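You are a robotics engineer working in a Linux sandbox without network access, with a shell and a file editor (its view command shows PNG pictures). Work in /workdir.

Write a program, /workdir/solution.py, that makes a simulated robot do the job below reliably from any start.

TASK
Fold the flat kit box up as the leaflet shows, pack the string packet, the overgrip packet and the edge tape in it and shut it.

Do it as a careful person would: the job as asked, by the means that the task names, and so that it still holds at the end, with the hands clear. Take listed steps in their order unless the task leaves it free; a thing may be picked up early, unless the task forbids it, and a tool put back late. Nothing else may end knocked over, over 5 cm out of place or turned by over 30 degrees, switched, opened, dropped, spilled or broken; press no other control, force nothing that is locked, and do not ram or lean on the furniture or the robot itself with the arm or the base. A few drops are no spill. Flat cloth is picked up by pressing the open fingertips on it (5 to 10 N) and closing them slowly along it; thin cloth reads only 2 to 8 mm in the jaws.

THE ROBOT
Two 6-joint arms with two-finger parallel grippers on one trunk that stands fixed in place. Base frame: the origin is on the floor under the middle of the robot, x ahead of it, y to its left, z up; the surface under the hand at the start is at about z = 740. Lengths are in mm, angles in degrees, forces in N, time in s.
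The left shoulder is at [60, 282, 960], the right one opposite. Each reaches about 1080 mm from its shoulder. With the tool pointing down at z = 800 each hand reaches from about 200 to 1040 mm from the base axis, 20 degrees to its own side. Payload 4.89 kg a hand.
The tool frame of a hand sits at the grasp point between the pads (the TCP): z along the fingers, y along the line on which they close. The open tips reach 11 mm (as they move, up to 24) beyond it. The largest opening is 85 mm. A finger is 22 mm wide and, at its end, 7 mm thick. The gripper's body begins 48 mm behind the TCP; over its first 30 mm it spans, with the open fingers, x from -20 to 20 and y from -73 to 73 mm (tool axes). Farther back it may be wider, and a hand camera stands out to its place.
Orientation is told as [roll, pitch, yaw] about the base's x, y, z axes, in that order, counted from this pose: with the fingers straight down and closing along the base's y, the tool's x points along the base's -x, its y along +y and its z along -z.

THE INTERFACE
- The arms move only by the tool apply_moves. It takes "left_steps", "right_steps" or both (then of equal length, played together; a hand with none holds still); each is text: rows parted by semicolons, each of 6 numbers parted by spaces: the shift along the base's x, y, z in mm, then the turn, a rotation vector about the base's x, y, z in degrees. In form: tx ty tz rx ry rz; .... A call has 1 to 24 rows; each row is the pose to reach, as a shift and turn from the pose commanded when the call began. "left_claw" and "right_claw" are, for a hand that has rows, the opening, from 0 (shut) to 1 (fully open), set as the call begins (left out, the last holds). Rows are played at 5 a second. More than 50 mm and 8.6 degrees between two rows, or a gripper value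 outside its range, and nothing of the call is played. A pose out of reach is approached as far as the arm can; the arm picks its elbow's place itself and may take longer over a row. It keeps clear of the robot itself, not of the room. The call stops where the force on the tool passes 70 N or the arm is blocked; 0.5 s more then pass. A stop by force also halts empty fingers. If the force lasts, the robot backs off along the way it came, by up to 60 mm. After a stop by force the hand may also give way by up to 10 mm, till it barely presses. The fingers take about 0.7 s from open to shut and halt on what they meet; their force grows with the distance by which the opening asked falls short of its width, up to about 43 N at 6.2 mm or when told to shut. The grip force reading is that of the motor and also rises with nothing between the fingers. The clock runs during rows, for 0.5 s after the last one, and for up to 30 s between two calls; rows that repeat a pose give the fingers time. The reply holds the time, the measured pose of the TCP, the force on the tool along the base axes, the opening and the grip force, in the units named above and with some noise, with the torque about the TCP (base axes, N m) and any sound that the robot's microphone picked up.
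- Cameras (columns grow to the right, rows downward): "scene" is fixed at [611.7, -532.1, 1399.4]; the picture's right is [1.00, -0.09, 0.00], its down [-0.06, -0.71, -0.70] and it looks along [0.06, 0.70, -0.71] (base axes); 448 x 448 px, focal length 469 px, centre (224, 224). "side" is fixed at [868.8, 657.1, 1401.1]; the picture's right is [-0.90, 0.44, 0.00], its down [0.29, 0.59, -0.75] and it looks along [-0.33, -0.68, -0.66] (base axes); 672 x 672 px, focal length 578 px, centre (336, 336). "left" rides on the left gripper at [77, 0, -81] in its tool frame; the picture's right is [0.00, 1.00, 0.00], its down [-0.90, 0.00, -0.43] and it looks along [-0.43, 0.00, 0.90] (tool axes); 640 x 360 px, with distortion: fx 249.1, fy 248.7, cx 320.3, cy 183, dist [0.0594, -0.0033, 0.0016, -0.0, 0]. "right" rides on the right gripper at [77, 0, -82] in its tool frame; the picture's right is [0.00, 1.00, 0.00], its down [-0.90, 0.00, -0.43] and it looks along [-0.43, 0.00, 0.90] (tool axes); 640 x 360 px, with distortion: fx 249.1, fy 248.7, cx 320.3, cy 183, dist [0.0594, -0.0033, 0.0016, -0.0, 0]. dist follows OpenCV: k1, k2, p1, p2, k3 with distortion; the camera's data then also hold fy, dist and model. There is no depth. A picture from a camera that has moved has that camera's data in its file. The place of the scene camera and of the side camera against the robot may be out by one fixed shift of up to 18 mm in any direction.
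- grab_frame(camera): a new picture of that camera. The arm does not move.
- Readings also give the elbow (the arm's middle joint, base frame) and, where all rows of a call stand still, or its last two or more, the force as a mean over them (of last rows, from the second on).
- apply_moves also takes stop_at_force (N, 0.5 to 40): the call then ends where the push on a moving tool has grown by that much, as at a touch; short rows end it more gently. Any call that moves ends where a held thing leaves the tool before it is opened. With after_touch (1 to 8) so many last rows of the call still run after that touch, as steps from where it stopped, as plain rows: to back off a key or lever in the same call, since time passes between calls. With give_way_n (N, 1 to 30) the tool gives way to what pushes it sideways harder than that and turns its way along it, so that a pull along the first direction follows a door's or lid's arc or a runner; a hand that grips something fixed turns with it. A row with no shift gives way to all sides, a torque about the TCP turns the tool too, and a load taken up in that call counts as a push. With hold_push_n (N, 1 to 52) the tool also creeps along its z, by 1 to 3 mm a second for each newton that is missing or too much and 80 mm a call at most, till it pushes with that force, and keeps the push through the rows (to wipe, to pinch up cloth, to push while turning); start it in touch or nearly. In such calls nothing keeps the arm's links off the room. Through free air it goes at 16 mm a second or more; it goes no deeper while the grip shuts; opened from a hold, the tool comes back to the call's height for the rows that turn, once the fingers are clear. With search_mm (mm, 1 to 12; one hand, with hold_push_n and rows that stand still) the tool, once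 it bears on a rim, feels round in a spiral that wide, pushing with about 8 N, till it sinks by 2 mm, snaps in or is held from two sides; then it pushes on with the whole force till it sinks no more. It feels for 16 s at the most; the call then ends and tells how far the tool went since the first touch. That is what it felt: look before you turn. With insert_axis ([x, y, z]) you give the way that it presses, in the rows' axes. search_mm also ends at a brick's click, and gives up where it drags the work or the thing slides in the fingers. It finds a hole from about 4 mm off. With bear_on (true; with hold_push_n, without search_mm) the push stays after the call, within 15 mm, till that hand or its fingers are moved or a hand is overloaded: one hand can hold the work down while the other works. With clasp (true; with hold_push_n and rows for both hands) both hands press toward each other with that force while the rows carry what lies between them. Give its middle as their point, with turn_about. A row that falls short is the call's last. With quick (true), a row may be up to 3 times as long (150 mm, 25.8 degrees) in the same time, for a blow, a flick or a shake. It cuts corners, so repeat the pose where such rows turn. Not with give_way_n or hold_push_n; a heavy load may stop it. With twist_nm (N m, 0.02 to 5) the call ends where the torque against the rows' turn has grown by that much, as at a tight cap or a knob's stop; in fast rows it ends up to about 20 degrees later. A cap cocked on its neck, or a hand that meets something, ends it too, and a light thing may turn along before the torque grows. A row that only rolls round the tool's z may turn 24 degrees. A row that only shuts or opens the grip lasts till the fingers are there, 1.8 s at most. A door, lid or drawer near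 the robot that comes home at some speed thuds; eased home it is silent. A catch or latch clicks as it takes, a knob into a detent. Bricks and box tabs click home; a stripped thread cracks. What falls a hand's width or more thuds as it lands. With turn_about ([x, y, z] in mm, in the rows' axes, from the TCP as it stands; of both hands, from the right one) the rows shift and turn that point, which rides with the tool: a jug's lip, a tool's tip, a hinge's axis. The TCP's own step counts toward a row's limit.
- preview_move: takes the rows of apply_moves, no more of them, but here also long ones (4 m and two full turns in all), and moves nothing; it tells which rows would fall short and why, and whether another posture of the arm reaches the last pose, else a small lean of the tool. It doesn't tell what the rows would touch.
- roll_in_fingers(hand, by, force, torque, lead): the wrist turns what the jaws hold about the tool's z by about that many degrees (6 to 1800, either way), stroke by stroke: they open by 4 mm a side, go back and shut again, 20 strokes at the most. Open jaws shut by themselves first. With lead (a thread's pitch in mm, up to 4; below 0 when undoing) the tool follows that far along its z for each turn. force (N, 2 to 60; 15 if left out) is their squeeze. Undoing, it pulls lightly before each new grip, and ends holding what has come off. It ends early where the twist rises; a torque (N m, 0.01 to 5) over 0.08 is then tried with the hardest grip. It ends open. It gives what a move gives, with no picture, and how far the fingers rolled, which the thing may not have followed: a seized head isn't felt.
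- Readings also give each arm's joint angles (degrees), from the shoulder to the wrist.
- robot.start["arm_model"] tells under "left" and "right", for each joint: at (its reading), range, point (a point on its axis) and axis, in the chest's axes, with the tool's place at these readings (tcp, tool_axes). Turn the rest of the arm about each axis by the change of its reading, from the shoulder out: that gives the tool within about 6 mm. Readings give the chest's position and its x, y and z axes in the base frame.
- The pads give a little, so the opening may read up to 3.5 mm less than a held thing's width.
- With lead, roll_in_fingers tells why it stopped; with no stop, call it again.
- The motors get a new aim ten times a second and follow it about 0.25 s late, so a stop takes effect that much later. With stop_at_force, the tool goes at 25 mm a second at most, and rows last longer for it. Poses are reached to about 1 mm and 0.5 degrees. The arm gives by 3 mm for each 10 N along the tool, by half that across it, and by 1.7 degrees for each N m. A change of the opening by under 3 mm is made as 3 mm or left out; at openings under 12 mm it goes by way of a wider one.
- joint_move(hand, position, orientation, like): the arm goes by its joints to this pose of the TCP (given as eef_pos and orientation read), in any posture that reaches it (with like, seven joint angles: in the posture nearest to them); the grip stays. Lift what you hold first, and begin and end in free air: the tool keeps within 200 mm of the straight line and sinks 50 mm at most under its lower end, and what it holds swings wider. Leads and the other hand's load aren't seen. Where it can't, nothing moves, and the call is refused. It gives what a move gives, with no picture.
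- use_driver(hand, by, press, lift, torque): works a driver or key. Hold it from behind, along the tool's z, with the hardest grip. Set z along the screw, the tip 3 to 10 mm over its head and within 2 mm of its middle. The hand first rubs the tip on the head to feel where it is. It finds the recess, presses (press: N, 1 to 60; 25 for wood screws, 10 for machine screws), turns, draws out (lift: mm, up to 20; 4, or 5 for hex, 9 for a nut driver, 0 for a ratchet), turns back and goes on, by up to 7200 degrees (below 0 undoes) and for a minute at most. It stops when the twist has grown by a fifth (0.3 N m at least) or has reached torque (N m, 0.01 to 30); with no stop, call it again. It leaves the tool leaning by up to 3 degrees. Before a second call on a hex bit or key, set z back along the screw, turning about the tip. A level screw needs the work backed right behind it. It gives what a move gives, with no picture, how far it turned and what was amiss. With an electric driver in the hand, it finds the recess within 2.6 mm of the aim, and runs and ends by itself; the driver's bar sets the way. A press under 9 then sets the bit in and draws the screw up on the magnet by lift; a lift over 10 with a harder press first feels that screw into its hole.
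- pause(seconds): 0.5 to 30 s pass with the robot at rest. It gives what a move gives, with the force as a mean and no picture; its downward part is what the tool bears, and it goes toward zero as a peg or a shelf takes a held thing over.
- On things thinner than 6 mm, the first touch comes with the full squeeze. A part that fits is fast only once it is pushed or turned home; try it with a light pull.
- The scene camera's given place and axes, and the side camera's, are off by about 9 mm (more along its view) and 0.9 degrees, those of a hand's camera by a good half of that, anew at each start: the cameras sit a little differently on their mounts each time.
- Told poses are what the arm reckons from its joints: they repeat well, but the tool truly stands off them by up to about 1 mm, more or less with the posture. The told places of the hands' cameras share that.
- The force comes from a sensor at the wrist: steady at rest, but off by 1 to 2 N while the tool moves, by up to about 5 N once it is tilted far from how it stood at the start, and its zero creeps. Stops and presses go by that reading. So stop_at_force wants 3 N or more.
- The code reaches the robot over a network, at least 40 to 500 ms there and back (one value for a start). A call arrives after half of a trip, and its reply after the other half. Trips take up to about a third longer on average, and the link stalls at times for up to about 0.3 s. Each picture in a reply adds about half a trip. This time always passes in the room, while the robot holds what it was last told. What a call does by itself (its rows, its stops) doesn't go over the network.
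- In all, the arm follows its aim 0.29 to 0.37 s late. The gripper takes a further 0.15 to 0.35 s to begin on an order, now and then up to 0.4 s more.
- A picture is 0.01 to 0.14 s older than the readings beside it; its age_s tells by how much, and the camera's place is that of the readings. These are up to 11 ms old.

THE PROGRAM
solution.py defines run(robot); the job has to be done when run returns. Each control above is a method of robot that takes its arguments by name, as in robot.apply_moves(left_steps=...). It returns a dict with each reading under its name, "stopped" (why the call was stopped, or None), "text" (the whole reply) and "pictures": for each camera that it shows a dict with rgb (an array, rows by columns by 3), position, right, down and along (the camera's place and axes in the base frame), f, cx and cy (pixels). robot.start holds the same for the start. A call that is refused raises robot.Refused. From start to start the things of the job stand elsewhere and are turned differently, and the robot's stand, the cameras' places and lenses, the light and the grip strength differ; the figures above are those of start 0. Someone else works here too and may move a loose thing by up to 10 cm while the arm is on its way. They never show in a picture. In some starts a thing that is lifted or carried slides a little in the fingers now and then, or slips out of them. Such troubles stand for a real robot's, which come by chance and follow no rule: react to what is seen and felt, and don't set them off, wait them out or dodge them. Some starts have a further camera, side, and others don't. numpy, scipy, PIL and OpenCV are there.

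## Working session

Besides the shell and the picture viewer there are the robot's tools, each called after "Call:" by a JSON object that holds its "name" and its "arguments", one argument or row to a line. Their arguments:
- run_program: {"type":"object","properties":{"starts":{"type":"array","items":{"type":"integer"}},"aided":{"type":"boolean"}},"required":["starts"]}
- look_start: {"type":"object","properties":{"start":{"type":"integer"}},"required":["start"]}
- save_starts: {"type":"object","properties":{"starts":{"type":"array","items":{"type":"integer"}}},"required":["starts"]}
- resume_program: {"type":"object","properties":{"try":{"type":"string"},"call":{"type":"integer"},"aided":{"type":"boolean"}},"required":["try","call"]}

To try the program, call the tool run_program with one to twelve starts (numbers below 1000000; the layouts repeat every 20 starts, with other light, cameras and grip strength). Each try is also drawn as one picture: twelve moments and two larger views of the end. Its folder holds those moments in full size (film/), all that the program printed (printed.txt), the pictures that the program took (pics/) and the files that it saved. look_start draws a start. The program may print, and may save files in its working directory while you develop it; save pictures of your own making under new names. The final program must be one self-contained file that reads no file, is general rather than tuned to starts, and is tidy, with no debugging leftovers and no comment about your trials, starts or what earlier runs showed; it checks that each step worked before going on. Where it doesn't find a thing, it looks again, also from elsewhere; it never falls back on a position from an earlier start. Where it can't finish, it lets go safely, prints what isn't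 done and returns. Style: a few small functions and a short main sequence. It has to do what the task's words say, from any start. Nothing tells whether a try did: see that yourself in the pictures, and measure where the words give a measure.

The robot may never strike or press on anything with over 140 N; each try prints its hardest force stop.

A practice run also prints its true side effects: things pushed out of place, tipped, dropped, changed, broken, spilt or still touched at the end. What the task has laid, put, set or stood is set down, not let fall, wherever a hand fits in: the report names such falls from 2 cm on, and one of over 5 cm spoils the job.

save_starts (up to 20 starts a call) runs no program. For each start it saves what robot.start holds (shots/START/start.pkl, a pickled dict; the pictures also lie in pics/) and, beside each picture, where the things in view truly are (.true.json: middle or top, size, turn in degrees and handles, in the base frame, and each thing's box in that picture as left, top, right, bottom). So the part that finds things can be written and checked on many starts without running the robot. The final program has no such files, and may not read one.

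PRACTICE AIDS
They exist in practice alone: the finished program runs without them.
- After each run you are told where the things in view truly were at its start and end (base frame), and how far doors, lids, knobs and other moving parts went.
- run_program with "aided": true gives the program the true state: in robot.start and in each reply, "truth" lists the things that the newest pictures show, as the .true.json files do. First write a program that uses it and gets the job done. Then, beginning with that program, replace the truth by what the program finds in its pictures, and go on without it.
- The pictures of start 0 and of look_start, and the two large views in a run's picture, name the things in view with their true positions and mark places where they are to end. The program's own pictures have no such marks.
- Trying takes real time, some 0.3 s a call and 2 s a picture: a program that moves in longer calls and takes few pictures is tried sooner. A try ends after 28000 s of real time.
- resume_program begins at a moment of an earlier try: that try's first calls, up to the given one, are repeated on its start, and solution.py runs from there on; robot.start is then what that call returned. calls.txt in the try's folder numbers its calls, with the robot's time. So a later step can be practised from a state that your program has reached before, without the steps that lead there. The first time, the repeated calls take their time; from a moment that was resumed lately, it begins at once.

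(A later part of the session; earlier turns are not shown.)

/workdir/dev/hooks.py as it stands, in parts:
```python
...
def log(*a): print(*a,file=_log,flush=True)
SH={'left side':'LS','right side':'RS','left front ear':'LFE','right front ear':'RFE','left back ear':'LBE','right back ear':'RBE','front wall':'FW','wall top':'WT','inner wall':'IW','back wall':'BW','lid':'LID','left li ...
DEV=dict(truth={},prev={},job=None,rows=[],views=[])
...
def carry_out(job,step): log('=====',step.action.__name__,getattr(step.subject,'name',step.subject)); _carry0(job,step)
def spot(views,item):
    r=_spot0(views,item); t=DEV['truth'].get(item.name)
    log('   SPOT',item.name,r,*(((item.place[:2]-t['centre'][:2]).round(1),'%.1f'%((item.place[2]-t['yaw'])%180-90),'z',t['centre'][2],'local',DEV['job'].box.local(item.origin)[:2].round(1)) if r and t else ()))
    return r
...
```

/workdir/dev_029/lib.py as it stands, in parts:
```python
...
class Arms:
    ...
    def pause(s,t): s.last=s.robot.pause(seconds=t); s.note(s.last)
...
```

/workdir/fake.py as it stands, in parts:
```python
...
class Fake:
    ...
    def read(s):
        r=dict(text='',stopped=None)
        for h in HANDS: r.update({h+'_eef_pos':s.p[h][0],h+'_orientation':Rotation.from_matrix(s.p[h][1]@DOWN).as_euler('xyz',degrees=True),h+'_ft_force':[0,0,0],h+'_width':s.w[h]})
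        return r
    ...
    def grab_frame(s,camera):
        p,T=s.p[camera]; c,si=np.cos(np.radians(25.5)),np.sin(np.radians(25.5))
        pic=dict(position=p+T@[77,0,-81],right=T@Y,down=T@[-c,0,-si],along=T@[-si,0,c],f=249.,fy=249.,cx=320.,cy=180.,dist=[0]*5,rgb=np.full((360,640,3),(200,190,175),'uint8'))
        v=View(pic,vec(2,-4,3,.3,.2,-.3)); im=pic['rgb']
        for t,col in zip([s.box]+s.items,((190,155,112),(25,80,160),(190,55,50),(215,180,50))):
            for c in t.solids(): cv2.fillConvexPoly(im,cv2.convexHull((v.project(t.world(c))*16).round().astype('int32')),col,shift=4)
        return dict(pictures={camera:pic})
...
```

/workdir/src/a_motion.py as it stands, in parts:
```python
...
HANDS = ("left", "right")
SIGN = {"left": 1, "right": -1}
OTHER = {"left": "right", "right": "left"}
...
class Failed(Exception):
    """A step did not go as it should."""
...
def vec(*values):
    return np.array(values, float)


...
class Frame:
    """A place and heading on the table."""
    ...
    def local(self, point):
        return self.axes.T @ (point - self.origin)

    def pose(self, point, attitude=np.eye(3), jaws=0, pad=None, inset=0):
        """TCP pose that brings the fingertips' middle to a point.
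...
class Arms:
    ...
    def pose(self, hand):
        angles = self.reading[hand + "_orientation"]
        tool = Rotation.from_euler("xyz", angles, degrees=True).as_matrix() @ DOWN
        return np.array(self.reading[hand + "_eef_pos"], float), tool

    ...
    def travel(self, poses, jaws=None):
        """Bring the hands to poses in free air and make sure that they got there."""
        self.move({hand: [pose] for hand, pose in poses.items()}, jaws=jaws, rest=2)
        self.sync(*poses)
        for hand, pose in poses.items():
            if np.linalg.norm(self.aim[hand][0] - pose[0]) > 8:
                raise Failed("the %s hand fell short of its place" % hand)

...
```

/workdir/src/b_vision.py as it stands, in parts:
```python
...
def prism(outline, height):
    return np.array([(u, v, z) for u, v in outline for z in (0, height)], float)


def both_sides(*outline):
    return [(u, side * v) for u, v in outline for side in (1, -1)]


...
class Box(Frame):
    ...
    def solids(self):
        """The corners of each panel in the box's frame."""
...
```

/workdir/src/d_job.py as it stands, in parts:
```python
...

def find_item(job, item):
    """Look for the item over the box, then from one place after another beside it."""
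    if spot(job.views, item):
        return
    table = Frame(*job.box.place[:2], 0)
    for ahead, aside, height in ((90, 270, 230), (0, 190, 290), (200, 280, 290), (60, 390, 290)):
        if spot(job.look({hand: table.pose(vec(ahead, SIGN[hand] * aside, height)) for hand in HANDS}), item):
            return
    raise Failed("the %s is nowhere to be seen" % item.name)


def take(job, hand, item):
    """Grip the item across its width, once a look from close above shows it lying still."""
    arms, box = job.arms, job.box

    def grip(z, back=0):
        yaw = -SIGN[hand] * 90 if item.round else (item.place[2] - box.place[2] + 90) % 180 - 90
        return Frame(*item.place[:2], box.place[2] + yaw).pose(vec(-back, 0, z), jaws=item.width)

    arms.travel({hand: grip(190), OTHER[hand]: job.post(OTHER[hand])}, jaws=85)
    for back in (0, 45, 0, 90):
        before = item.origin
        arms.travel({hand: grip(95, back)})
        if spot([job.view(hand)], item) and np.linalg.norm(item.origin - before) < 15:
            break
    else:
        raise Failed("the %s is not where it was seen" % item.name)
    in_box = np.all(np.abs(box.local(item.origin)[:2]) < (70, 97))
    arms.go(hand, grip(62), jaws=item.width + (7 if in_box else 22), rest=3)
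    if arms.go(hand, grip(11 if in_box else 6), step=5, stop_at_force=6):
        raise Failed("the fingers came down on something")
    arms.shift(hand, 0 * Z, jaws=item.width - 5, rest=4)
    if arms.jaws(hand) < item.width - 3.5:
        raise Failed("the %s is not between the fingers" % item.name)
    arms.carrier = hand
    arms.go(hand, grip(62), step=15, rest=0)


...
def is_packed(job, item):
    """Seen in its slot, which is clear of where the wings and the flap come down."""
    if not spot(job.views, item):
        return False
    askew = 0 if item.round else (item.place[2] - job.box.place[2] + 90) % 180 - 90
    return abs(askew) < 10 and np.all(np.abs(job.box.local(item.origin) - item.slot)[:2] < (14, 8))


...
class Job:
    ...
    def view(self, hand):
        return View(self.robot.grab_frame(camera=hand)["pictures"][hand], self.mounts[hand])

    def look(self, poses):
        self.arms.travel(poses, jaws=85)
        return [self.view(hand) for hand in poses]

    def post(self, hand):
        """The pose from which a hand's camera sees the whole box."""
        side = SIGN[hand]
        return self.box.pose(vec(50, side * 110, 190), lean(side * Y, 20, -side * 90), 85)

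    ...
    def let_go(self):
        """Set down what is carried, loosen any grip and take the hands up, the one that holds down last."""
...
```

```bash
cd /workdir && python3 - <<'E'
s=open('src/d_job.py').read()
old=s[s.index('def find_item'):s.index('    in_box = np.all')]
new='''def surroundings(job):
    """Views of the box, then from one place after another beside it."""
    yield job.views
    table = Frame(*job.box.place[:2], 0)
    for ahead, aside, height in ((90, 270, 230), (0, 190, 290), (200, 280, 290), (60, 390, 290)):
        yield job.look({hand: table.pose(vec(ahead, SIGN[hand] * aside, height)) for hand in HANDS})


def grip_pose(job, hand, item, z, back=0):
    yaw = -SIGN[hand] * 90 if item.round else (item.place[2] - job.box.place[2] + 90) % 180 - 90
    return Frame(*item.place[:2], job.box.place[2] + yaw).pose(vec(-back, 0, z), jaws=item.width)


def find_item(job, item):
    """Look for the item till a close look shows it lying still; returns the hand that is over it."""
    for views in surroundings(job):
        if not spot(views, item):
            continue
        hand = "left" if job.box.local(item.origin)[1] > 0 else "right"
        with suppress(Failed):
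            job.arms.travel({hand: grip_pose(job, hand, item, 190), OTHER[hand]: job.post(OTHER[hand])}, jaws=85)
            for back in (0, 45, 0, 90):
                before = item.origin
                job.arms.travel({hand: grip_pose(job, hand, item, 95, back)})
                if spot([job.view(hand)], item) and np.linalg.norm(item.origin - before) < 15:
                    return hand
        job.let_go()
    raise Failed("the %s is nowhere to be seen" % item.name)


def take(job, hand, item):
    """Grip the item across its width and lift it over the height of the walls."""
    arms, box = job.arms, job.box

    def grip(z):
        return grip_pose(job, hand, item, z)

'''
s=s.replace(old,new)
s=s.replace('''    find_item(job, item)
    hand = "left" if job.box.local(item.origin)[1] > 0 else "right"
    take(''','''    hand = find_item(job, item)
    take(''')
s=s.replace("if not spot(job.views, item):\n        return False","if not spot(job.views, item, floor=3):\n        return False")
open('src/d_job.py','w').write(s)
h=open('dev/hooks.py').read()
h=h.replace("def spot(views,item):\n    r=_spot0(views,item)","def spot(views,item,floor=0):\n    r=_spot0(views,item,floor)")
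open('dev/hooks.py','w').write(h)
f=open('fake.py').read()
f=f.replace("for c in t.solids():","for c in (t.solids() if t is s.box else [prism([(t.length/2*np.cos(a),t.width/2*np.sin(a)) for a in np.arange(0,6.28,.2)] if t.round else both_sides((t.length/2,t.width/2),(-t.length/2,t.width/2)),t.height)+[0,0,3*(np.linalg.norm(t.origin-s.box.origin)<100)]]):")
open('fake.py','w').write(f)
E
cat > dev/vary.py <<'E'

# ---- variation by layout
LAYS=[(560,107),(503,5),(549,42),(561,51),(487,47),(592,7),(579,-44),(460,48),(584,48),(551,-51),(470,-58),(608,103),(488,-50),(635,53),(485,-4),(451,-58),(593,-102),(555,56),(536,-53),(549,-3)]
_plan0=plan
def plan(box):
    DEV['lay']=int(np.argmin([np.hypot(*(box.place[:2]-l)) for l in LAYS])); log('LAYOUT',DEV['lay']); return _plan0(box)
_fp0=fold_panel
def fold_panel(job,name,pad,push,to,aside=0*Y):
    if name=='flap':
        to={1:148,3:135,4:125,5:115,7:148,9:135,11:125,12:115,16:135,17:125,18:135,19:125}.get(DEV['lay'],to); log('FLAP CMD',to)
    _fp0(job,name,pad,push,to,aside)
_run1=_run
def _run(robot):
    _run1(robot)
    robot.pause(seconds=20); robot.grab_frame(camera='left'); T=DEV['truth']
    log('END',' '.join('%s=%.1f'%(SH[k],T[k]['now']) for k in ('back wall','lid','lid flap','left lid wing','right lid wing','front wall','left side','right side')))
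E
timeout 500 python3 fake.py 6 8 11 4; ./mk3 dev/hooks.py dev/vary.py
```

```text
The box is folded, packed and shut.
6 9s {'find_box': [121, 77, 173, 117], 'survey': [89, 78, 177, 118], 'draw_nearer': [79, 58, 177, 116], 'find_item': [214, 171, 215, 129], 'take': [281, 275, 215, 129], 'stow': [50, 42, 215, 128]} [[7.0, 54.0], [7.0, -56.0], [8.0, -3.0]]
The box is folded, packed and shut.
8 9s {'find_box': [124, 78, 178, 115], 'survey': [89, 78, 180, 117], 'draw_nearer': [79, 58, 180, 115], 'find_item': [213, 171, 218, 117], 'take': [265, 248, 218, 117], 'stow': [40, 42, 218, 117], 'surroundings': [219, 176, 228, 110]} [[6.0, 52.0], [7.0, -56.0], [8.0, -3.0]]
The box is folded, packed and shut.
11 9s {'find_box': [126, 78, 175, 96], 'survey': [89, 78, 211, 97], 'draw_nearer': [80, 58, 232, 92], 'surroundings': [227, 183, 215, 90], 'find_item': [217, 175, 142, 97], 'take': [274, 263, 175, 97], 'stow': [42, 42, 186, 97]} [[7.0, 54.0], [7.0, -57.0], [8.0, -3.0]]
The box is folded, packed and shut.
4 9s {'find_box': [125, 78, 274, 111], 'survey': [89, 78, 275, 113], 'draw_nearer': [79, 58, 275, 111], 'surroundings': [220, 177, 322, 106], 'find_item': [215, 174, 314, 113], 'take': [288, 268, 314, 113], 'stow': [40, 42, 296, 113]} [[7.0, 53.0], [7.0, -57.0], [8.0, -3.0]]
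```

Call:
{"name": "run_program", "arguments": {
  "starts": [21,23,24,25,27,29,31,32,36,37,38,39],
  "aided": true
}}

```text
start 21: the program ran to its end; ended at 744 s after 338 calls; force stops 0; side effects: none; picture: runs/033_start21/film.png
truly, at the start (base frame, mm): flat kit box middle [503.0, 5.0, 741.0], turned -104.0 degrees; string packet middle [542.0, 299.0, 748.0], turned -65.0 degrees; flat kit box inside top [505.0, 5.0, 743.0], turned -104.0 degrees; overgrip packet middle [537.0, -293.0, 749.0], turned -117.0 degrees; edge tape middle [664.0, -252.0, 749.0], turned -79.0 degrees; flat kit box left back ear middle [620.0, 97.0, 741.0], turned to 0.0 degrees (shut 90.0, open 0.0); flat kit box left side middle [533.0, 120.0, 741.0], turned to 0.0 degrees (shut 90.0, open 0.0); flat kit box left lid wing middle [703.0, 65.0, 741.0], turned to 0.0 degrees (shut 90.0, open 0.0); flat kit box left front ear middle [443.0, 143.0, 741.0], turned to -0.0 degrees (shut 90.0, open 0.0); flat kit box right lid wing middle [649.0, -144.0, 741.0], turned to 0.0 degrees (shut 90.0, open 0.0); flat kit box right back ear middle [561.0, -131.0, 741.0], turned to 0.0 degrees (shut 90.0, open 0.0); flat kit box back wall middle [591.0, -17.0, 741.0], turned to -0.0 degrees (shut 90.0, open 0.0); flat kit box lid middle [674.0, -39.0, 741.0], turned to 0.0 degrees (shut 90.0, open 0.0); red towel middle [688.0, -748.0, 763.0], its own corners [[774.0, -731.0, 743.0], [732.0, -802.0, 743.0], [747.0, -824.0, 753.0], [566.0, -646.0, 751.0]], 23% lying open; flat kit box front wall middle [415.0, 28.0, 741.0], turned to -0.0 degrees (shut 90.0, open 0.0); flat kit box wall top middle [391.0, 34.0, 741.0], turned to -0.0 degrees (shut 90.0, open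 0.0)
truly, at the end (base frame, mm): flat kit box middle [464.0, 18.0, 741.0], turned -105.0 degrees; string packet middle [483.0, 67.0, 751.0], turned -105.0 degrees; flat kit box inside top [465.0, 17.0, 743.0], turned -105.0 degrees; overgrip packet middle [455.0, -38.0, 752.0], turned -106.0 degrees; edge tape middle [470.0, 12.0, 752.0], turned -80.0 degrees; flat kit box right lid wing middle [444.0, -71.0, 770.0], turned to 95.0 degrees (shut 90.0, open 0.0); flat kit box left lid wing middle [492.0, 104.0, 770.0], turned to 95.3 degrees (shut 90.0, open 0.0); flat kit box right back ear middle [509.0, -69.0, 763.0], turned to 89.3 degrees (shut 90.0, open 0.0); flat kit box left back ear middle [546.0, 70.0, 763.0], turned to 89.3 degrees (shut 90.0, open 0.0); flat kit box right side middle [439.0, -76.0, 763.0], turned to 89.4 degrees (shut 90.0, open 0.0); flat kit box left side middle [489.0, 111.0, 763.0], turned to 89.4 degrees (shut 90.0, open 0.0); flat kit box lid middle [471.0, 16.0, 786.0], turned to 91.9 degrees (shut 90.0, open 0.0); flat kit box back wall middle [532.0, -1.0, 763.0], turned to 87.0 degrees (shut 90.0, open 0.0); flat kit box right front ear middle [382.0, -32.0, 763.0], turned to 89.5 degrees (shut 90.0, open 0.0); flat kit box left front ear middle [418.0, 102.0, 763.0], turned to 89.5 degrees (shut 90.0, open 0.0); flat kit box wall top middle [400.0, 35.0, 785.0], turned to 84.2 degrees (shut 90.0, open 0.0)
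truly, parts that move: flat kit box left back ear turns from 90 (shut) to 0 (open) degrees: 0 at the start, -23.5 to 167.7 on the way, 89.3 at the end; flat kit box left side turns from 90 (shut) to 0 (open) degrees: 0 at the start, 0 to 145 on the way, 89.4 at the end; flat kit box left lid wing turns from 90 (shut) to 0 (open) degrees: 0 at the start, 0 to 172 on the way, 95.3 at the end; flat kit box left front ear turns from 90 (shut) to 0 (open) degrees: -0 at the start, -23.5 to 168.3 on the way, 89.5 at the end; flat kit box right lid wing turns from 90 (shut) to 0 (open) degrees: 0 at the start, 0 to 172 on the way, 95 at the end; flat kit box right back ear turns from 90 (shut) to 0 (open) degrees: 0 at the start, -24.5 to 168.8 on the way, 89.3 at the end; flat kit box back wall turns from 90 (shut) to 0 (open) degrees: -0 at the start, -0.3 to 87 on the way, 87 at the end; flat kit box lid turns from 90 (shut) to 0 (open) degrees: 0 at the start, -0.1 to 92.5 on the way, 91.9 at the end
The box is folded, packed and shut.

start 23: the program ran to its end; ended at 693 s after 353 calls; force stops 0; side effects: none; picture: runs/033_start23/film.png
truly, at the start (base frame, mm): flat kit box middle [561.0, 51.0, 741.0], turned -70.0 degrees; string packet middle [593.0, 306.0, 748.0], turned -76.0 degrees; flat kit box inside top [562.0, 51.0, 743.0], turned -70.0 degrees; overgrip packet middle [566.0, -244.0, 749.0], turned -94.0 degrees; edge tape middle [727.0, -230.0, 749.0], turned -94.0 degrees; flat kit box left back ear middle [606.0, 192.0, 741.0], turned to 0.0 degrees (shut 90.0, open 0.0); flat kit box left side middle [521.0, 162.0, 741.0], turned to 0.0 degrees (shut 90.0, open 0.0); flat kit box left lid wing middle [693.0,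 213.0, 741.0], turned to 0.0 degrees (shut 90.0, open 0.0); flat kit box back wall middle [646.0, 81.0, 741.0], turned to -0.0 degrees (shut 90.0, open 0.0); flat kit box left front ear middle [434.0, 131.0, 741.0], turned to -0.0 degrees (shut 90.0, open 0.0); flat kit box lid middle [727.0, 110.0, 741.0], turned to 0.0 degrees (shut 90.0, open 0.0); flat kit box front wall middle [475.0, 20.0, 741.0], turned to -0.0 degrees (shut 90.0, open 0.0); flat kit box right side middle [600.0, -61.0, 741.0], turned to 0.0 degrees (shut 90.0, open 0.0); flat kit box lid flap middle [803.0, 137.0, 741.0], turned to 0.0 degrees (shut 90.0, open 0.0); flat kit box wall top middle [452.0, 12.0, 741.0], turned to -0.0 degrees (shut 90.0, open 0.0); flat kit box right front ear middle [513.0, -92.0, 741.0], turned to -0.0 degrees (shut 90.0, open 0.0)
truly, at the end (base frame, mm): flat kit box middle [521.0, 38.0, 741.0], turned -71.0 degrees; string packet middle [509.0, 91.0, 751.0], turned -70.0 degrees; flat kit box inside top [522.0, 38.0, 743.0], turned -71.0 degrees; overgrip packet middle [544.0, -11.0, 752.0], turned -71.0 degrees; edge tape middle [529.0, 39.0, 752.0], turned -93.0 degrees; flat kit box right lid wing middle [554.0, -47.0, 768.0], turned to 93.0 degrees (shut 90.0, open 0.0); flat kit box left lid wing middle [495.0, 126.0, 768.0], turned to 92.6 degrees (shut 90.0, open 0.0); flat kit box right back ear middle [606.0, -9.0, 763.0], turned to 89.3 degrees (shut 90.0, open 0.0); flat kit box left back ear middle [560.0, 128.0, 763.0], turned to 89.3 degrees (shut 90.0, open 0.0); flat kit box right side middle [552.0, -54.0, 763.0], turned to 89.4 degrees (shut 90.0, open 0.0); flat kit box left side middle [489.0, 130.0, 763.0], turned to 89.4 degrees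 (shut 90.0, open 0.0); flat kit box lid middle [527.0, 40.0, 784.0], turned to 93.3 degrees (shut 90.0, open 0.0); flat kit box back wall middle [587.0, 60.0, 763.0], turned to 87.1 degrees (shut 90.0, open 0.0); flat kit box right front ear middle [480.0, -49.0, 763.0], turned to 89.5 degrees (shut 90.0, open 0.0); flat kit box left front ear middle [436.0, 83.0, 763.0], turned to 89.5 degrees (shut 90.0, open 0.0); flat kit box wall top middle [458.0, 17.0, 785.0], turned to 87.1 degrees (shut 90.0, open 0.0)
truly, parts that move: flat kit box left back ear turns from 90 (shut) to 0 (open) degrees: 0 at the start, -25.6 to 168.9 on the way, 89.3 at the end; flat kit box left side turns from 90 (shut) to 0 (open) degrees: 0 at the start, 0 to 145.8 on the way, 89.4 at the end; flat kit box left lid wing turns from 90 (shut) to 0 (open) degrees: 0 at the start, 0 to 172 on the way, 92.6 at the end; flat kit box back wall turns from 90 (shut) to 0 (open) degrees: -0 at the start, -0.3 to 87.1 on the way, 87.1 at the end; flat kit box left front ear turns from 90 (shut) to 0 (open) degrees: -0 at the start, -25.6 to 168.7 on the way, 89.5 at the end; flat kit box lid turns from 90 (shut) to 0 (open) degrees: 0 at the start, -0.6 to 93.4 on the way, 93.3 at the end; flat kit box front wall turns from 90 (shut) to 0 (open) degrees: -0 at the start, -0.2 to 90.6 on the way, 89.3 at the end; flat kit box right side turns from 90 (shut) to 0 (open) degrees: 0 at the start, 0 to 145.3 on the way, 89.4 at the end
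Trouble with 'pack the string packet': the string packet is not between the fingers
The box is folded, packed and shut.

start 24: the program ran to its end; ended at 690 s after 355 calls; force stops 0; side effects: none; picture: runs/033_start24/film.png
truly, at the start (base frame, mm): flat kit box middle [487.0, 47.0, 741.0], turned -119.0 degrees; string packet middle [521.0, 335.0, 748.0], turned -81.0 degrees; flat kit box inside top [489.0, 46.0, 743.0], turned -119.0 degrees; overgrip packet middle [478.0, -220.0, 749.0], turned -111.0 degrees; edge tape middle [587.0, -222.0, 749.0], turned -75.0 degrees; flat kit box left front ear middle [463.0, 195.0, 741.0], turned to -0.0 degrees (shut 90.0, open 0.0); flat kit box left side middle [544.0, 150.0, 741.0], turned to 0.0 degrees (shut 90.0, open 0.0); flat kit box right lid wing middle [592.0, -134.0, 741.0], turned to 0.0 degrees (shut 90.0, open 0.0); flat kit box right back ear middle [509.0, -100.0, 741.0], turned to 0.0 degrees (shut 90.0, open 0.0); flat kit box left back ear middle [623.0, 106.0, 741.0], turned to 0.0 degrees (shut 90.0, open 0.0); flat kit box right side middle [430.0, -57.0, 741.0], turned to 0.0 degrees (shut 90.0, open 0.0); flat kit box lid middle [642.0, -38.0, 741.0], turned to 0.0 degrees (shut 90.0, open 0.0); flat kit box back wall middle [567.0, 3.0, 741.0], turned to -0.0 degrees (shut 90.0, open 0.0); flat kit box lid flap middle [713.0, -78.0, 741.0], turned to 0.0 degrees (shut 90.0, open 0.0); flat kit box front wall middle [408.0, 90.0, 741.0], turned to -0.0 degrees (shut 90.0, open 0.0); flat kit box wall top middle [386.0, 102.0, 741.0], turned to -0.0 degrees (shut 90.0, open 0.0)
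truly, at the end (base frame, mm): flat kit box middle [449.0, 66.0, 741.0], turned -120.0 degrees; string packet middle [481.0, 109.0, 751.0], turned -120.0 degrees; flat kit box inside top [450.0, 65.0, 743.0], turned -120.0 degrees; overgrip packet middle [425.0, 16.0, 752.0], turned -120.0 degrees; edge tape middle [453.0, 60.0, 752.0], turned -75.0 degrees; flat kit box left lid wing middle [497.0, 143.0, 765.0], turned to 92.7 degrees (shut 90.0, open 0.0); flat kit box right lid wing middle [406.0, -15.0, 765.0], turned to 92.8 degrees (shut 90.0, open 0.0); flat kit box left back ear middle [542.0, 96.0, 763.0], turned to 89.5 degrees (shut 90.0, open 0.0); flat kit box right back ear middle [470.0, -30.0, 763.0], turned to 89.5 degrees (shut 90.0, open 0.0); flat kit box left side middle [497.0, 150.0, 763.0], turned to 89.4 degrees (shut 90.0, open 0.0); flat kit box right side middle [401.0, -18.0, 763.0], turned to 89.4 degrees (shut 90.0, open 0.0); flat kit box lid middle [454.0, 63.0, 781.0], turned to 93.1 degrees (shut 90.0, open 0.0); flat kit box back wall middle [509.0, 31.0, 763.0], turned to 89.7 degrees (shut 90.0, open 0.0); flat kit box right front ear middle [357.0, 39.0, 763.0], turned to 89.5 degrees (shut 90.0, open 0.0); flat kit box left front ear middle [427.0, 159.0, 763.0], turned to 89.5 degrees (shut 90.0, open 0.0); flat kit box wall top middle [392.0, 99.0, 785.0], turned to 84.9 degrees (shut 90.0, open 0.0)
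truly, parts that move: flat kit box left front ear turns from 90 (shut) to 0 (open) degrees: -0 at the start, -23.7 to 167.5 on the way, 89.5 at the end; flat kit box left side turns from 90 (shut) to 0 (open) degrees: 0 at the start, 0 to 145.1 on the way, 89.4 at the end; flat kit box right lid wing turns from 90 (shut) to 0 (open) degrees: 0 at the start, 0 to 172 on the way, 92.8 at the end; flat kit box right back ear turns from 90 (shut) to 0 (open) degrees: 0 at the start, -28.2 to 169.4 on the way, 89.5 at the end; flat kit box left back ear turns from 90 (shut) to 0 (open) degrees: 0 at the start, -23.7 to 167.6 on the way, 89.5 at the end; flat kit box right side turns from 90 (shut) to 0 (open) degrees: 0 at the start, 0 to 146.9 on the way, 89.4 at the end; flat kit box lid turns from 90 (shut) to 0 (open) degrees: 0 at the start, -0.1 to 93.1 on the way, 93.1 at the end; flat kit box back wall turns from 90 (shut) to 0 (open) degrees: -0 at the start, -0.5 to 89.7 on the way, 89.7 at the end
The box is folded, packed and shut.

start 25: the program ran to its end; ended at 711 s after 355 calls; force stops 0; side effects: none; picture: runs/033_start25/film.png
truly, at the start (base frame, mm): flat kit box middle [592.0, 7.0, 741.0], turned -76.0 degrees; string packet middle [650.0, 298.0, 748.0], turned -78.0 degrees; flat kit box inside top [594.0, 7.0, 743.0], turned -76.0 degrees; overgrip packet middle [587.0, -254.0, 749.0], turned -86.0 degrees; edge tape middle [732.0, -263.0, 749.0], turned -96.0 degrees; flat kit box left back ear middle [652.0, 143.0, 741.0], turned to 0.0 degrees (shut 90.0, open 0.0); flat kit box left side middle [564.0, 121.0, 741.0], turned to 0.0 degrees (shut 90.0, open 0.0); flat kit box left lid wing middle [740.0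, 154.0, 741.0], turned to 0.0 degrees (shut 90.0, open 0.0); flat kit box left front ear middle [474.0, 99.0, 741.0], turned to -0.0 degrees (shut 90.0, open 0.0); flat kit box back wall middle [680.0, 28.0, 741.0], turned to -0.0 degrees (shut 90.0, open 0.0); flat kit box lid middle [763.0, 49.0, 741.0], turned to -0.0 degrees (shut 90.0, open 0.0); flat kit box front wall middle [504.0, -15.0, 741.0], turned to -0.0 degrees (shut 90.0, open 0.0); flat kit box wall top middle [480.0, -21.0, 741.0], turned to -0.0 degrees (shut 90.0, open 0.0); flat kit box inner wall middle [456.0, -27.0, 741.0], turned to -0.0 degrees (shut 90.0, open 0.0); flat kit box right side middle [620.0, -108.0, 741.0], turned to 0.0 degrees (shut 90.0, open 0.0); flat kit box lid flap middle [842.0, 68.0, 741.0], turned to 0.0 degrees (shut 90.0, open 0.0)
truly, at the end (base frame, mm): flat kit box middle [560.0, 0.0, 741.0], turned -76.0 degrees; string packet middle [553.0, 53.0, 751.0], turned -76.0 degrees; flat kit box inside top [561.0, 0.0, 743.0], turned -76.0 degrees; overgrip packet middle [578.0, -53.0, 752.0], turned -76.0 degrees; edge tape middle [567.0, -2.0, 752.0], turned -93.0 degrees; flat kit box right lid wing middle [586.0, -88.0, 765.0], turned to 92.2 degrees (shut 90.0, open 0.0); flat kit box left lid wing middle [543.0, 90.0, 765.0], turned to 92.3 degrees (shut 90.0, open 0.0); flat kit box right back ear middle [641.0, -55.0, 763.0], turned to 89.3 degrees (shut 90.0, open 0.0); flat kit box left back ear middle [607.0, 85.0, 763.0], turned to 89.3 degrees (shut 90.0, open 0.0); flat kit box right side middle [582.0, -94.0, 763.0], turned to 89.7 degrees (shut 90.0, open 0.0); flat kit box left side middle [537.0, 94.0, 763.0], turned to 89.6 degrees (shut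 90.0, open 0.0); flat kit box lid middle [566.0, 1.0, 781.0], turned to 95.5 degrees (shut 90.0, open 0.0); flat kit box back wall middle [628.0, 16.0, 763.0], turned to 87.2 degrees (shut 90.0, open 0.0); flat kit box right front ear middle [512.0, -83.0, 763.0], turned to 89.5 degrees (shut 90.0, open 0.0); flat kit box left front ear middle [479.0, 52.0, 763.0], turned to 89.5 degrees (shut 90.0, open 0.0); flat kit box wall top middle [495.0, -16.0, 785.0], turned to 89.4 degrees (shut 90.0, open 0.0)
truly, parts that move: flat kit box left back ear turns from 90 (shut) to 0 (open) degrees: 0 at the start, -25.4 to 167.7 on the way, 89.3 at the end; flat kit box left side turns from 90 (shut) to 0 (open) degrees: 0 at the start, 0 to 145.7 on the way, 89.6 at the end; flat kit box left lid wing turns from 90 (shut) to 0 (open) degrees: 0 at the start, 0 to 172 on the way, 92.3 at the end; flat kit box left front ear turns from 90 (shut) to 0 (open) degrees: -0 at the start, -25.4 to 167.8 on the way, 89.5 at the end; flat kit box back wall turns from 90 (shut) to 0 (open) degrees: -0 at the start, -0.5 to 87.2 on the way, 87.2 at the end; flat kit box lid turns from 90 (shut) to 0 (open) degrees: -0 at the start, -0.1 to 95.6 on the way, 95.5 at the end; flat kit box front wall turns from 90 (shut) to 0 (open) degrees: -0 at the start, -0.2 to 90.7 on the way, 89.4 at the end; flat kit box wall top turns from 90 (shut) to 0 (open) degrees: -0 at the start, -0 to 89.5 on the way, 89.4 at the end
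The box is folded, packed and shut.

start 27: the program ran to its end; ended at 655 s after 336 calls; force stops 0; side effects: none; picture: runs/033_start27/film.png
truly, at the start (base frame, mm): flat kit box middle [460.0, 48.0, 741.0], turned -109.0 degrees; string packet middle [474.0, 284.0, 748.0], turned -63.0 degrees; flat kit box inside top [462.0, 47.0, 743.0], turned -109.0 degrees; overgrip packet middle [442.0, -224.0, 749.0], turned -82.0 degrees; edge tape middle [584.0, -211.0, 749.0], turned -101.0 degrees; flat kit box left side middle [500.0, 159.0, 741.0], turned to 0.0 degrees (shut 90.0, open 0.0); flat kit box left back ear middle [584.0, 129.0, 741.0], turned to 0.0 degrees (shut 90.0, open 0.0); flat kit box left front ear middle [412.0, 190.0, 741.0], turned to -0.0 degrees (shut 90.0, open 0.0); flat kit box left lid wing middle [665.0, 90.0, 741.0], turned to 0.0 degrees (shut 90.0, open 0.0); flat kit box back wall middle [546.0, 17.0, 741.0], turned to -0.0 degrees (shut 90.0, open 0.0); flat kit box front wall middle [375.0, 78.0, 741.0], turned to -0.0 degrees (shut 90.0, open 0.0); flat kit box wall top middle [351.0, 86.0, 741.0], turned to -0.0 degrees (shut 90.0, open 0.0); flat kit box right lid wing middle [594.0, -114.0, 741.0], turned to 0.0 degrees (shut 90.0, open 0.0); flat kit box inner wall middle [328.0, 94.0, 741.0], turned to 0.0 degrees (shut 90.0, open 0.0); flat kit box lid middle [627.0, -11.0, 741.0], turned to 0.0 degrees (shut 90.0, open 0.0); flat kit box right back ear middle [506.0, -94.0, 741.0], turned to 0.0 degrees (shut 90.0, open 0.0)
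truly, at the end (base frame, mm): flat kit box middle [420.0, 63.0, 741.0], turned -110.0 degrees; string packet middle [443.0, 110.0, 751.0], turned -110.0 degrees; flat kit box inside top [421.0, 62.0, 743.0], turned -110.0 degrees; overgrip packet middle [406.0, 9.0, 752.0], turned -110.0 degrees; edge tape middle [425.0, 56.0, 752.0], turned -100.0 degrees; flat kit box left lid wing middle [455.0, 147.0, 770.0], turned to 94.2 degrees (shut 90.0, open 0.0); flat kit box right lid wing middle [393.0, -24.0, 770.0], turned to 93.8 degrees (shut 90.0, open 0.0); flat kit box left back ear middle [506.0, 108.0, 763.0], turned to 89.3 degrees (shut 90.0, open 0.0); flat kit box right back ear middle [457.0, -28.0, 763.0], turned to 89.3 degrees (shut 90.0, open 0.0); flat kit box left side middle [453.0, 154.0, 763.0], turned to 89.4 degrees (shut 90.0, open 0.0); flat kit box right side middle [387.0, -28.0, 763.0], turned to 89.4 degrees (shut 90.0, open 0.0); flat kit box lid middle [427.0, 60.0, 786.0], turned to 91.7 degrees (shut 90.0, open 0.0); flat kit box back wall middle [486.0, 39.0, 763.0], turned to 86.9 degrees (shut 90.0, open 0.0); flat kit box right front ear middle [334.0, 20.0, 763.0], turned to 89.5 degrees (shut 90.0, open 0.0); flat kit box left front ear middle [381.0, 150.0, 763.0], turned to 89.5 degrees (shut 90.0, open 0.0); flat kit box wall top middle [358.0, 85.0, 785.0], turned to 80.9 degrees (shut 90.0, open 0.0)
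truly, parts that move: flat kit box left side turns from 90 (shut) to 0 (open) degrees: 0 at the start, 0 to 146.1 on the way, 89.4 at the end; flat kit box left back ear turns from 90 (shut) to 0 (open) degrees: 0 at the start, -26.5 to 167.5 on the way, 89.3 at the end; flat kit box left front ear turns from 90 (shut) to 0 (open) degrees: -0 at the start, -26.5 to 168.8 on the way, 89.5 at the end; flat kit box left lid wing turns from 90 (shut) to 0 (open) degrees: 0 at the start, 0 to 172 on the way, 94.2 at the end; flat kit box back wall turns from 90 (shut) to 0 (open) degrees: -0 at the start, -0.4 to 86.9 on the way, 86.9 at the end; flat kit box front wall turns from 90 (shut) to 0 (open) degrees: -0 at the start, -0.2 to 90.6 on the way, 89.4 at the end; flat kit box wall top turns from 90 (shut) to 0 (open) degrees: -0 at the start, -0 to 80.9 on the way, 80.9 at the end; flat kit box right lid wing turns from 90 (shut) to 0 (open) degrees: 0 at the start, 0 to 172 on the way, 93.8 at the end
The box is folded, packed and shut.

start 29: the program ran to its end; ended at 690 s after 347 calls; force stops 0; side effects: none; picture: runs/033_start29/film.png
truly, at the start (base frame, mm): flat kit box middle [551.0, -51.0, 741.0], turned -86.0 degrees; string packet middle [547.0, 185.0, 748.0], turned -112.0 degrees; flat kit box inside top [553.0, -50.0, 743.0], turned -86.0 degrees; overgrip packet middle [522.0, -322.0, 749.0], turned -74.0 degrees; edge tape middle [616.0, -291.0, 749.0], turned -107.0 degrees; flat kit box right side middle [561.0, -168.0, 741.0], turned to 0.0 degrees (shut 90.0, open 0.0); flat kit box right front ear middle [468.0, -175.0, 741.0], turned to -0.0 degrees (shut 90.0, open 0.0); flat kit box right back ear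 middle [650.0, -161.0, 741.0], turned to 0.0 degrees (shut 90.0, open 0.0); flat kit box left back ear middle [632.0, 74.0, 741.0], turned to 0.0 degrees (shut 90.0, open 0.0); flat kit box left lid wing middle [722.0, 71.0, 741.0], turned to 0.0 degrees (shut 90.0, open 0.0); flat kit box left side middle [542.0, 67.0, 741.0], turned to 0.0 degrees (shut 90.0, open 0.0); flat kit box right lid wing middle [738.0, -145.0, 741.0], turned to 0.0 degrees (shut 90.0, open 0.0); flat kit box front wall middle [461.0, -58.0, 741.0], turned to -0.0 degrees (shut 90.0, open 0.0); flat kit box wall top middle [436.0, -60.0, 741.0], turned to -0.0 degrees (shut 90.0, open 0.0); flat kit box back wall middle [642.0, -44.0, 741.0], turned to -0.0 degrees (shut 90.0, open 0.0); flat kit box inner wall middle [412.0, -61.0, 741.0], turned to 0.0 degrees (shut 90.0, open 0.0)
truly, at the end (base frame, mm): flat kit box middle [509.0, -53.0, 741.0], turned -86.0 degrees; string packet middle [510.0, 0.0, 751.0], turned -86.0 degrees; flat kit box inside top [511.0, -53.0, 743.0], turned -86.0 degrees; overgrip packet middle [517.0, -108.0, 752.0], turned -85.0 degrees; edge tape middle [517.0, -56.0, 752.0], turned -107.0 degrees; flat kit box left lid wing middle [507.0, 38.0, 769.0], turned to 93.2 degrees (shut 90.0, open 0.0); flat kit box right lid wing middle [520.0, -144.0, 769.0], turned to 93.1 degrees (shut 90.0, open 0.0); flat kit box right back ear middle [580.0, -121.0, 763.0], turned to 89.3 degrees (shut 90.0, open 0.0); flat kit box left back ear middle [570.0, 24.0, 763.0], turned to 89.3 degrees (shut 90.0, open 0.0); flat kit box left side middle [502.0, 43.0, 763.0], turned to 89.4 degrees (shut 90.0, open 0.0); flat kit box right side middle [516.0, -150.0, 763.0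], turned to 89.4 degrees (shut 90.0, open 0.0); flat kit box lid middle [517.0, -53.0, 785.0], turned to 92.4 degrees (shut 90.0, open 0.0); flat kit box back wall middle [579.0, -48.0, 763.0], turned to 87.0 degrees (shut 90.0, open 0.0); flat kit box left front ear middle [439.0, 11.0, 763.0], turned to 89.5 degrees (shut 90.0, open 0.0); flat kit box right front ear middle [449.0, -128.0, 763.0], turned to 89.5 degrees (shut 90.0, open 0.0); flat kit box wall top middle [444.0, -58.0, 785.0], turned to 84.4 degrees (shut 90.0, open 0.0)
truly, parts that move: flat kit box right side turns from 90 (shut) to 0 (open) degrees: 0 at the start, 0 to 145.2 on the way, 89.4 at the end; flat kit box right front ear turns from 90 (shut) to 0 (open) degrees: -0 at the start, -24 to 167.1 on the way, 89.5 at the end; flat kit box right back ear turns from 90 (shut) to 0 (open) degrees: 0 at the start, -24 to 168 on the way, 89.3 at the end; flat kit box left back ear turns from 90 (shut) to 0 (open) degrees: 0 at the start, -27.7 to 166.8 on the way, 89.3 at the end; flat kit box left lid wing turns from 90 (shut) to 0 (open) degrees: 0 at the start, 0 to 172 on the way, 93.2 at the end; flat kit box left side turns from 90 (shut) to 0 (open) degrees: 0 at the start, 0 to 146.6 on the way, 89.4 at the end; flat kit box right lid wing turns from 90 (shut) to 0 (open) degrees: 0 at the start, 0 to 172 on the way, 93.1 at the end; flat kit box front wall turns from 90 (shut) to 0 (open) degrees: -0 at the start, -0.2 to 90.6 on the way, 89.3 at the end
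The box is folded, packed and shut.

start 31: the program ran to its end; ended at 731 s after 355 calls; force stops 0; side effects: none; picture: runs/033_start31/film.png
truly, at the start (base frame, mm): flat kit box middle [608.0, 103.0, 741.0], turned -95.0 degrees; string packet middle [606.0, 339.0, 748.0], turned -103.0 degrees; flat kit box inside top [610.0, 103.0, 743.0], turned -95.0 degrees; overgrip packet middle [657.0, -172.0, 749.0], turned -101.0 degrees; edge tape middle [764.0, -174.0, 749.0], turned -95.0 degrees; flat kit box left back ear middle [709.0, 212.0, 741.0], turned to 0.0 degrees (shut 90.0, open 0.0); flat kit box left side middle [619.0, 220.0, 741.0], turned to 0.0 degrees (shut 90.0, open 0.0); flat kit box left lid wing middle [797.0, 193.0, 741.0], turned to 0.0 degrees (shut 90.0, open 0.0); flat kit box left front ear middle [527.0, 229.0, 741.0], turned to -0.0 degrees (shut 90.0, open 0.0); flat kit box right side middle [597.0, -15.0, 741.0], turned to 0.0 degrees (shut 90.0, open 0.0); flat kit box right front ear middle [505.0, -6.0, 741.0], turned to -0.0 degrees (shut 90.0, open 0.0); flat kit box back wall middle [699.0, 94.0, 741.0], turned to -0.0 degrees (shut 90.0, open 0.0); flat kit box right back ear middle [687.0, -23.0, 741.0], turned to 0.0 degrees (shut 90.0, open 0.0); flat kit box lid middle [784.0, 86.0, 741.0], turned to 0.0 degrees (shut 90.0, open 0.0); flat kit box front wall middle [518.0, 111.0, 741.0], turned to -0.0 degrees (shut 90.0, open 0.0); flat kit box wall top middle [493.0, 114.0, 741.0], turned to -0.0 degrees (shut 90.0, open 0.0)
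truly, at the end (base frame, mm): flat kit box middle [563.0, 108.0, 741.0], turned -96.0 degrees; string packet middle [575.0, 161.0, 751.0], turned -96.0 degrees; flat kit box inside top [565.0, 108.0, 743.0], turned -96.0 degrees; overgrip packet middle [564.0, 52.0, 752.0], turned -96.0 degrees; edge tape middle [570.0, 104.0, 752.0], turned -96.0 degrees; flat kit box left lid wing middle [577.0, 198.0, 767.0], turned to 94.1 degrees (shut 90.0, open 0.0); flat kit box right lid wing middle [558.0, 17.0, 767.0], turned to 93.5 degrees (shut 90.0, open 0.0); flat kit box left back ear middle [636.0, 173.0, 763.0], turned to 89.3 degrees (shut 90.0, open 0.0); flat kit box right back ear middle [621.0, 29.0, 763.0], turned to 89.3 degrees (shut 90.0, open 0.0); flat kit box left side middle [573.0, 204.0, 763.0], turned to 89.5 degrees (shut 90.0, open 0.0); flat kit box right side middle [553.0, 12.0, 763.0], turned to 89.5 degrees (shut 90.0, open 0.0); flat kit box lid middle [570.0, 107.0, 783.0], turned to 94.2 degrees (shut 90.0, open 0.0); flat kit box back wall middle [633.0, 100.0, 763.0], turned to 87.2 degrees (shut 90.0, open 0.0); flat kit box left front ear middle [505.0, 184.0, 763.0], turned to 89.5 degrees (shut 90.0, open 0.0); flat kit box right front ear middle [490.0, 46.0, 763.0], turned to 89.5 degrees (shut 90.0, open 0.0); flat kit box wall top middle [497.0, 115.0, 785.0], turned to 78.5 degrees (shut 90.0, open 0.0)
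truly, parts that move: flat kit box left back ear turns from 90 (shut) to 0 (open) degrees: 0 at the start, -25.6 to 169.7 on the way, 89.3 at the end; flat kit box left side turns from 90 (shut) to 0 (open) degrees: 0 at the start, 0 to 145.8 on the way, 89.5 at the end; flat kit box left lid wing turns from 90 (shut) to 0 (open) degrees: 0 at the start, 0 to 172 on the way, 94.1 at the end; flat kit box left front ear turns from 90 (shut) to 0 (open) degrees: -0 at the start, -25.6 to 168.1 on the way, 89.5 at the end; flat kit box right side turns from 90 (shut) to 0 (open) degrees: 0 at the start, 0 to 144.9 on the way, 89.5 at the end; flat kit box right front ear turns from 90 (shut) to 0 (open) degrees: -0 at the start, -23.3 to 167.8 on the way, 89.5 at the end; flat kit box back wall turns from 90 (shut) to 0 (open) degrees: -0 at the start, -0.4 to 87.2 on the way, 87.2 at the end; flat kit box right back ear turns from 90 (shut) to 0 (open) degrees: 0 at the start, -23.3 to 167.4 on the way, 89.3 at the end
Trouble with 'pack the edge tape': the edge tape is not between the fingers
The box is folded, packed and shut.

start 32: the program ran to its end; ended at 737 s after 336 calls; force stops 0; side effects: none; picture: runs/033_start32/film.png
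truly, at the start (base frame, mm): flat kit box middle [488.0, -50.0, 741.0], turned -90.0 degrees; string packet middle [500.0, 248.0, 748.0], turned -95.0 degrees; flat kit box inside top [490.0, -50.0, 743.0], turned -90.0 degrees; overgrip packet middle [473.0, -309.0, 749.0], turned -89.0 degrees; edge tape middle [589.0, -309.0, 749.0], turned -107.0 degrees; flat kit box left back ear middle [578.0, 68.0, 741.0], turned to 0.0 degrees (shut 90.0, open 0.0); flat kit box left side middle [488.0, 68.0, 741.0], turned to 0.0 degrees (shut 90.0, open 0.0); flat kit box left lid wing middle [667.0, 58.0, 741.0], turned to 0.0 degrees (shut 90.0, open 0.0); flat kit box back wall middle [579.0, -50.0, 741.0], turned to -0.0 degrees (shut 90.0, open 0.0); flat kit box left front ear middle [395.0, 68.0, 741.0], turned to -0.0 degrees (shut 90.0, open 0.0); flat kit box lid middle [665.0, -50.0, 741.0], turned to 0.0 degrees (shut 90.0, open 0.0); flat kit box front wall middle [398.0, -50.0, 741.0], turned to -0.0 degrees (shut 90.0, open 0.0); flat kit box wall top middle [373.0, -50.0, 741.0], turned to -0.0 degrees (shut 90.0, open 0.0); flat kit box lid flap middle [746.0, -50.0, 741.0], turned to 0.0 degrees (shut 90.0, open 0.0); flat kit box inner wall middle [348.0, -50.0, 741.0], turned to 0.0 degrees (shut 90.0, open 0.0); flat kit box right back ear middle [578.0, -168.0, 741.0], turned to 0.0 degrees (shut 90.0, open 0.0)
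truly, at the end (base frame, mm): flat kit box middle [454.0, -47.0, 741.0], turned -90.0 degrees; string packet middle [459.0, 6.0, 751.0], turned -89.0 degrees; flat kit box inside top [455.0, -47.0, 743.0], turned -90.0 degrees; overgrip packet middle [458.0, -103.0, 752.0], turned -90.0 degrees; edge tape middle [461.0, -52.0, 752.0], turned -107.0 degrees; flat kit box right lid wing middle [458.0, -139.0, 765.0], turned to 93.2 degrees (shut 90.0, open 0.0); flat kit box right back ear middle [520.0, -120.0, 763.0], turned to 89.4 degrees (shut 90.0, open 0.0); flat kit box left lid wing middle [458.0, 44.0, 765.0], turned to 92.1 degrees (shut 90.0, open 0.0); flat kit box left back ear middle [520.0, 25.0, 763.0], turned to 89.4 degrees (shut 90.0, open 0.0); flat kit box right side middle [454.0, -144.0, 763.0], turned to 89.5 degrees (shut 90.0, open 0.0); flat kit box left side middle [454.0, 49.0, 763.0], turned to 89.5 degrees (shut 90.0, open 0.0); flat kit box lid middle [460.0, -47.0, 781.0], turned to 94.7 degrees (shut 90.0, open 0.0); flat kit box back wall middle [524.0, -47.0, 763.0], turned to 88.2 degrees (shut 90.0, open 0.0); flat kit box right front ear middle [388.0, -117.0, 763.0], turned to 89.5 degrees (shut 90.0, open 0.0); flat kit box left front ear middle [388.0, 22.0, 763.0], turned to 89.5 degrees (shut 90.0, open 0.0); flat kit box wall top middle [388.0, -48.0, 785.0], turned to 85.3 degrees (shut 90.0, open 0.0)
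truly, parts that move: flat kit box left back ear turns from 90 (shut) to 0 (open) degrees: 0 at the start, -26.3 to 168.8 on the way, 89.4 at the end; flat kit box left side turns from 90 (shut) to 0 (open) degrees: 0 at the start, 0 to 146 on the way, 89.5 at the end; flat kit box left lid wing turns from 90 (shut) to 0 (open) degrees: 0 at the start, 0 to 172 on the way, 92.1 at the end; flat kit box back wall turns from 90 (shut) to 0 (open) degrees: -0 at the start, -0.5 to 88.2 on the way, 88.2 at the end; flat kit box left front ear turns from 90 (shut) to 0 (open) degrees: -0 at the start, -26.4 to 167.9 on the way, 89.5 at the end; flat kit box lid turns from 90 (shut) to 0 (open) degrees: 0 at the start, -0.1 to 94.7 on the way, 94.7 at the end; flat kit box front wall turns from 90 (shut) to 0 (open) degrees: -0 at the start, -0.2 to 90.6 on the way, 89.4 at the end; flat kit box wall top turns from 90 (shut) to 0 (open) degrees: -0 at the start, -0 to 85.3 on the way, 85.3 at the end
The box is folded, packed and shut.

start 36: the program ran to its end; ended at 710 s after 364 calls; force stops 0; side effects: none; picture: runs/033_start36/film.png
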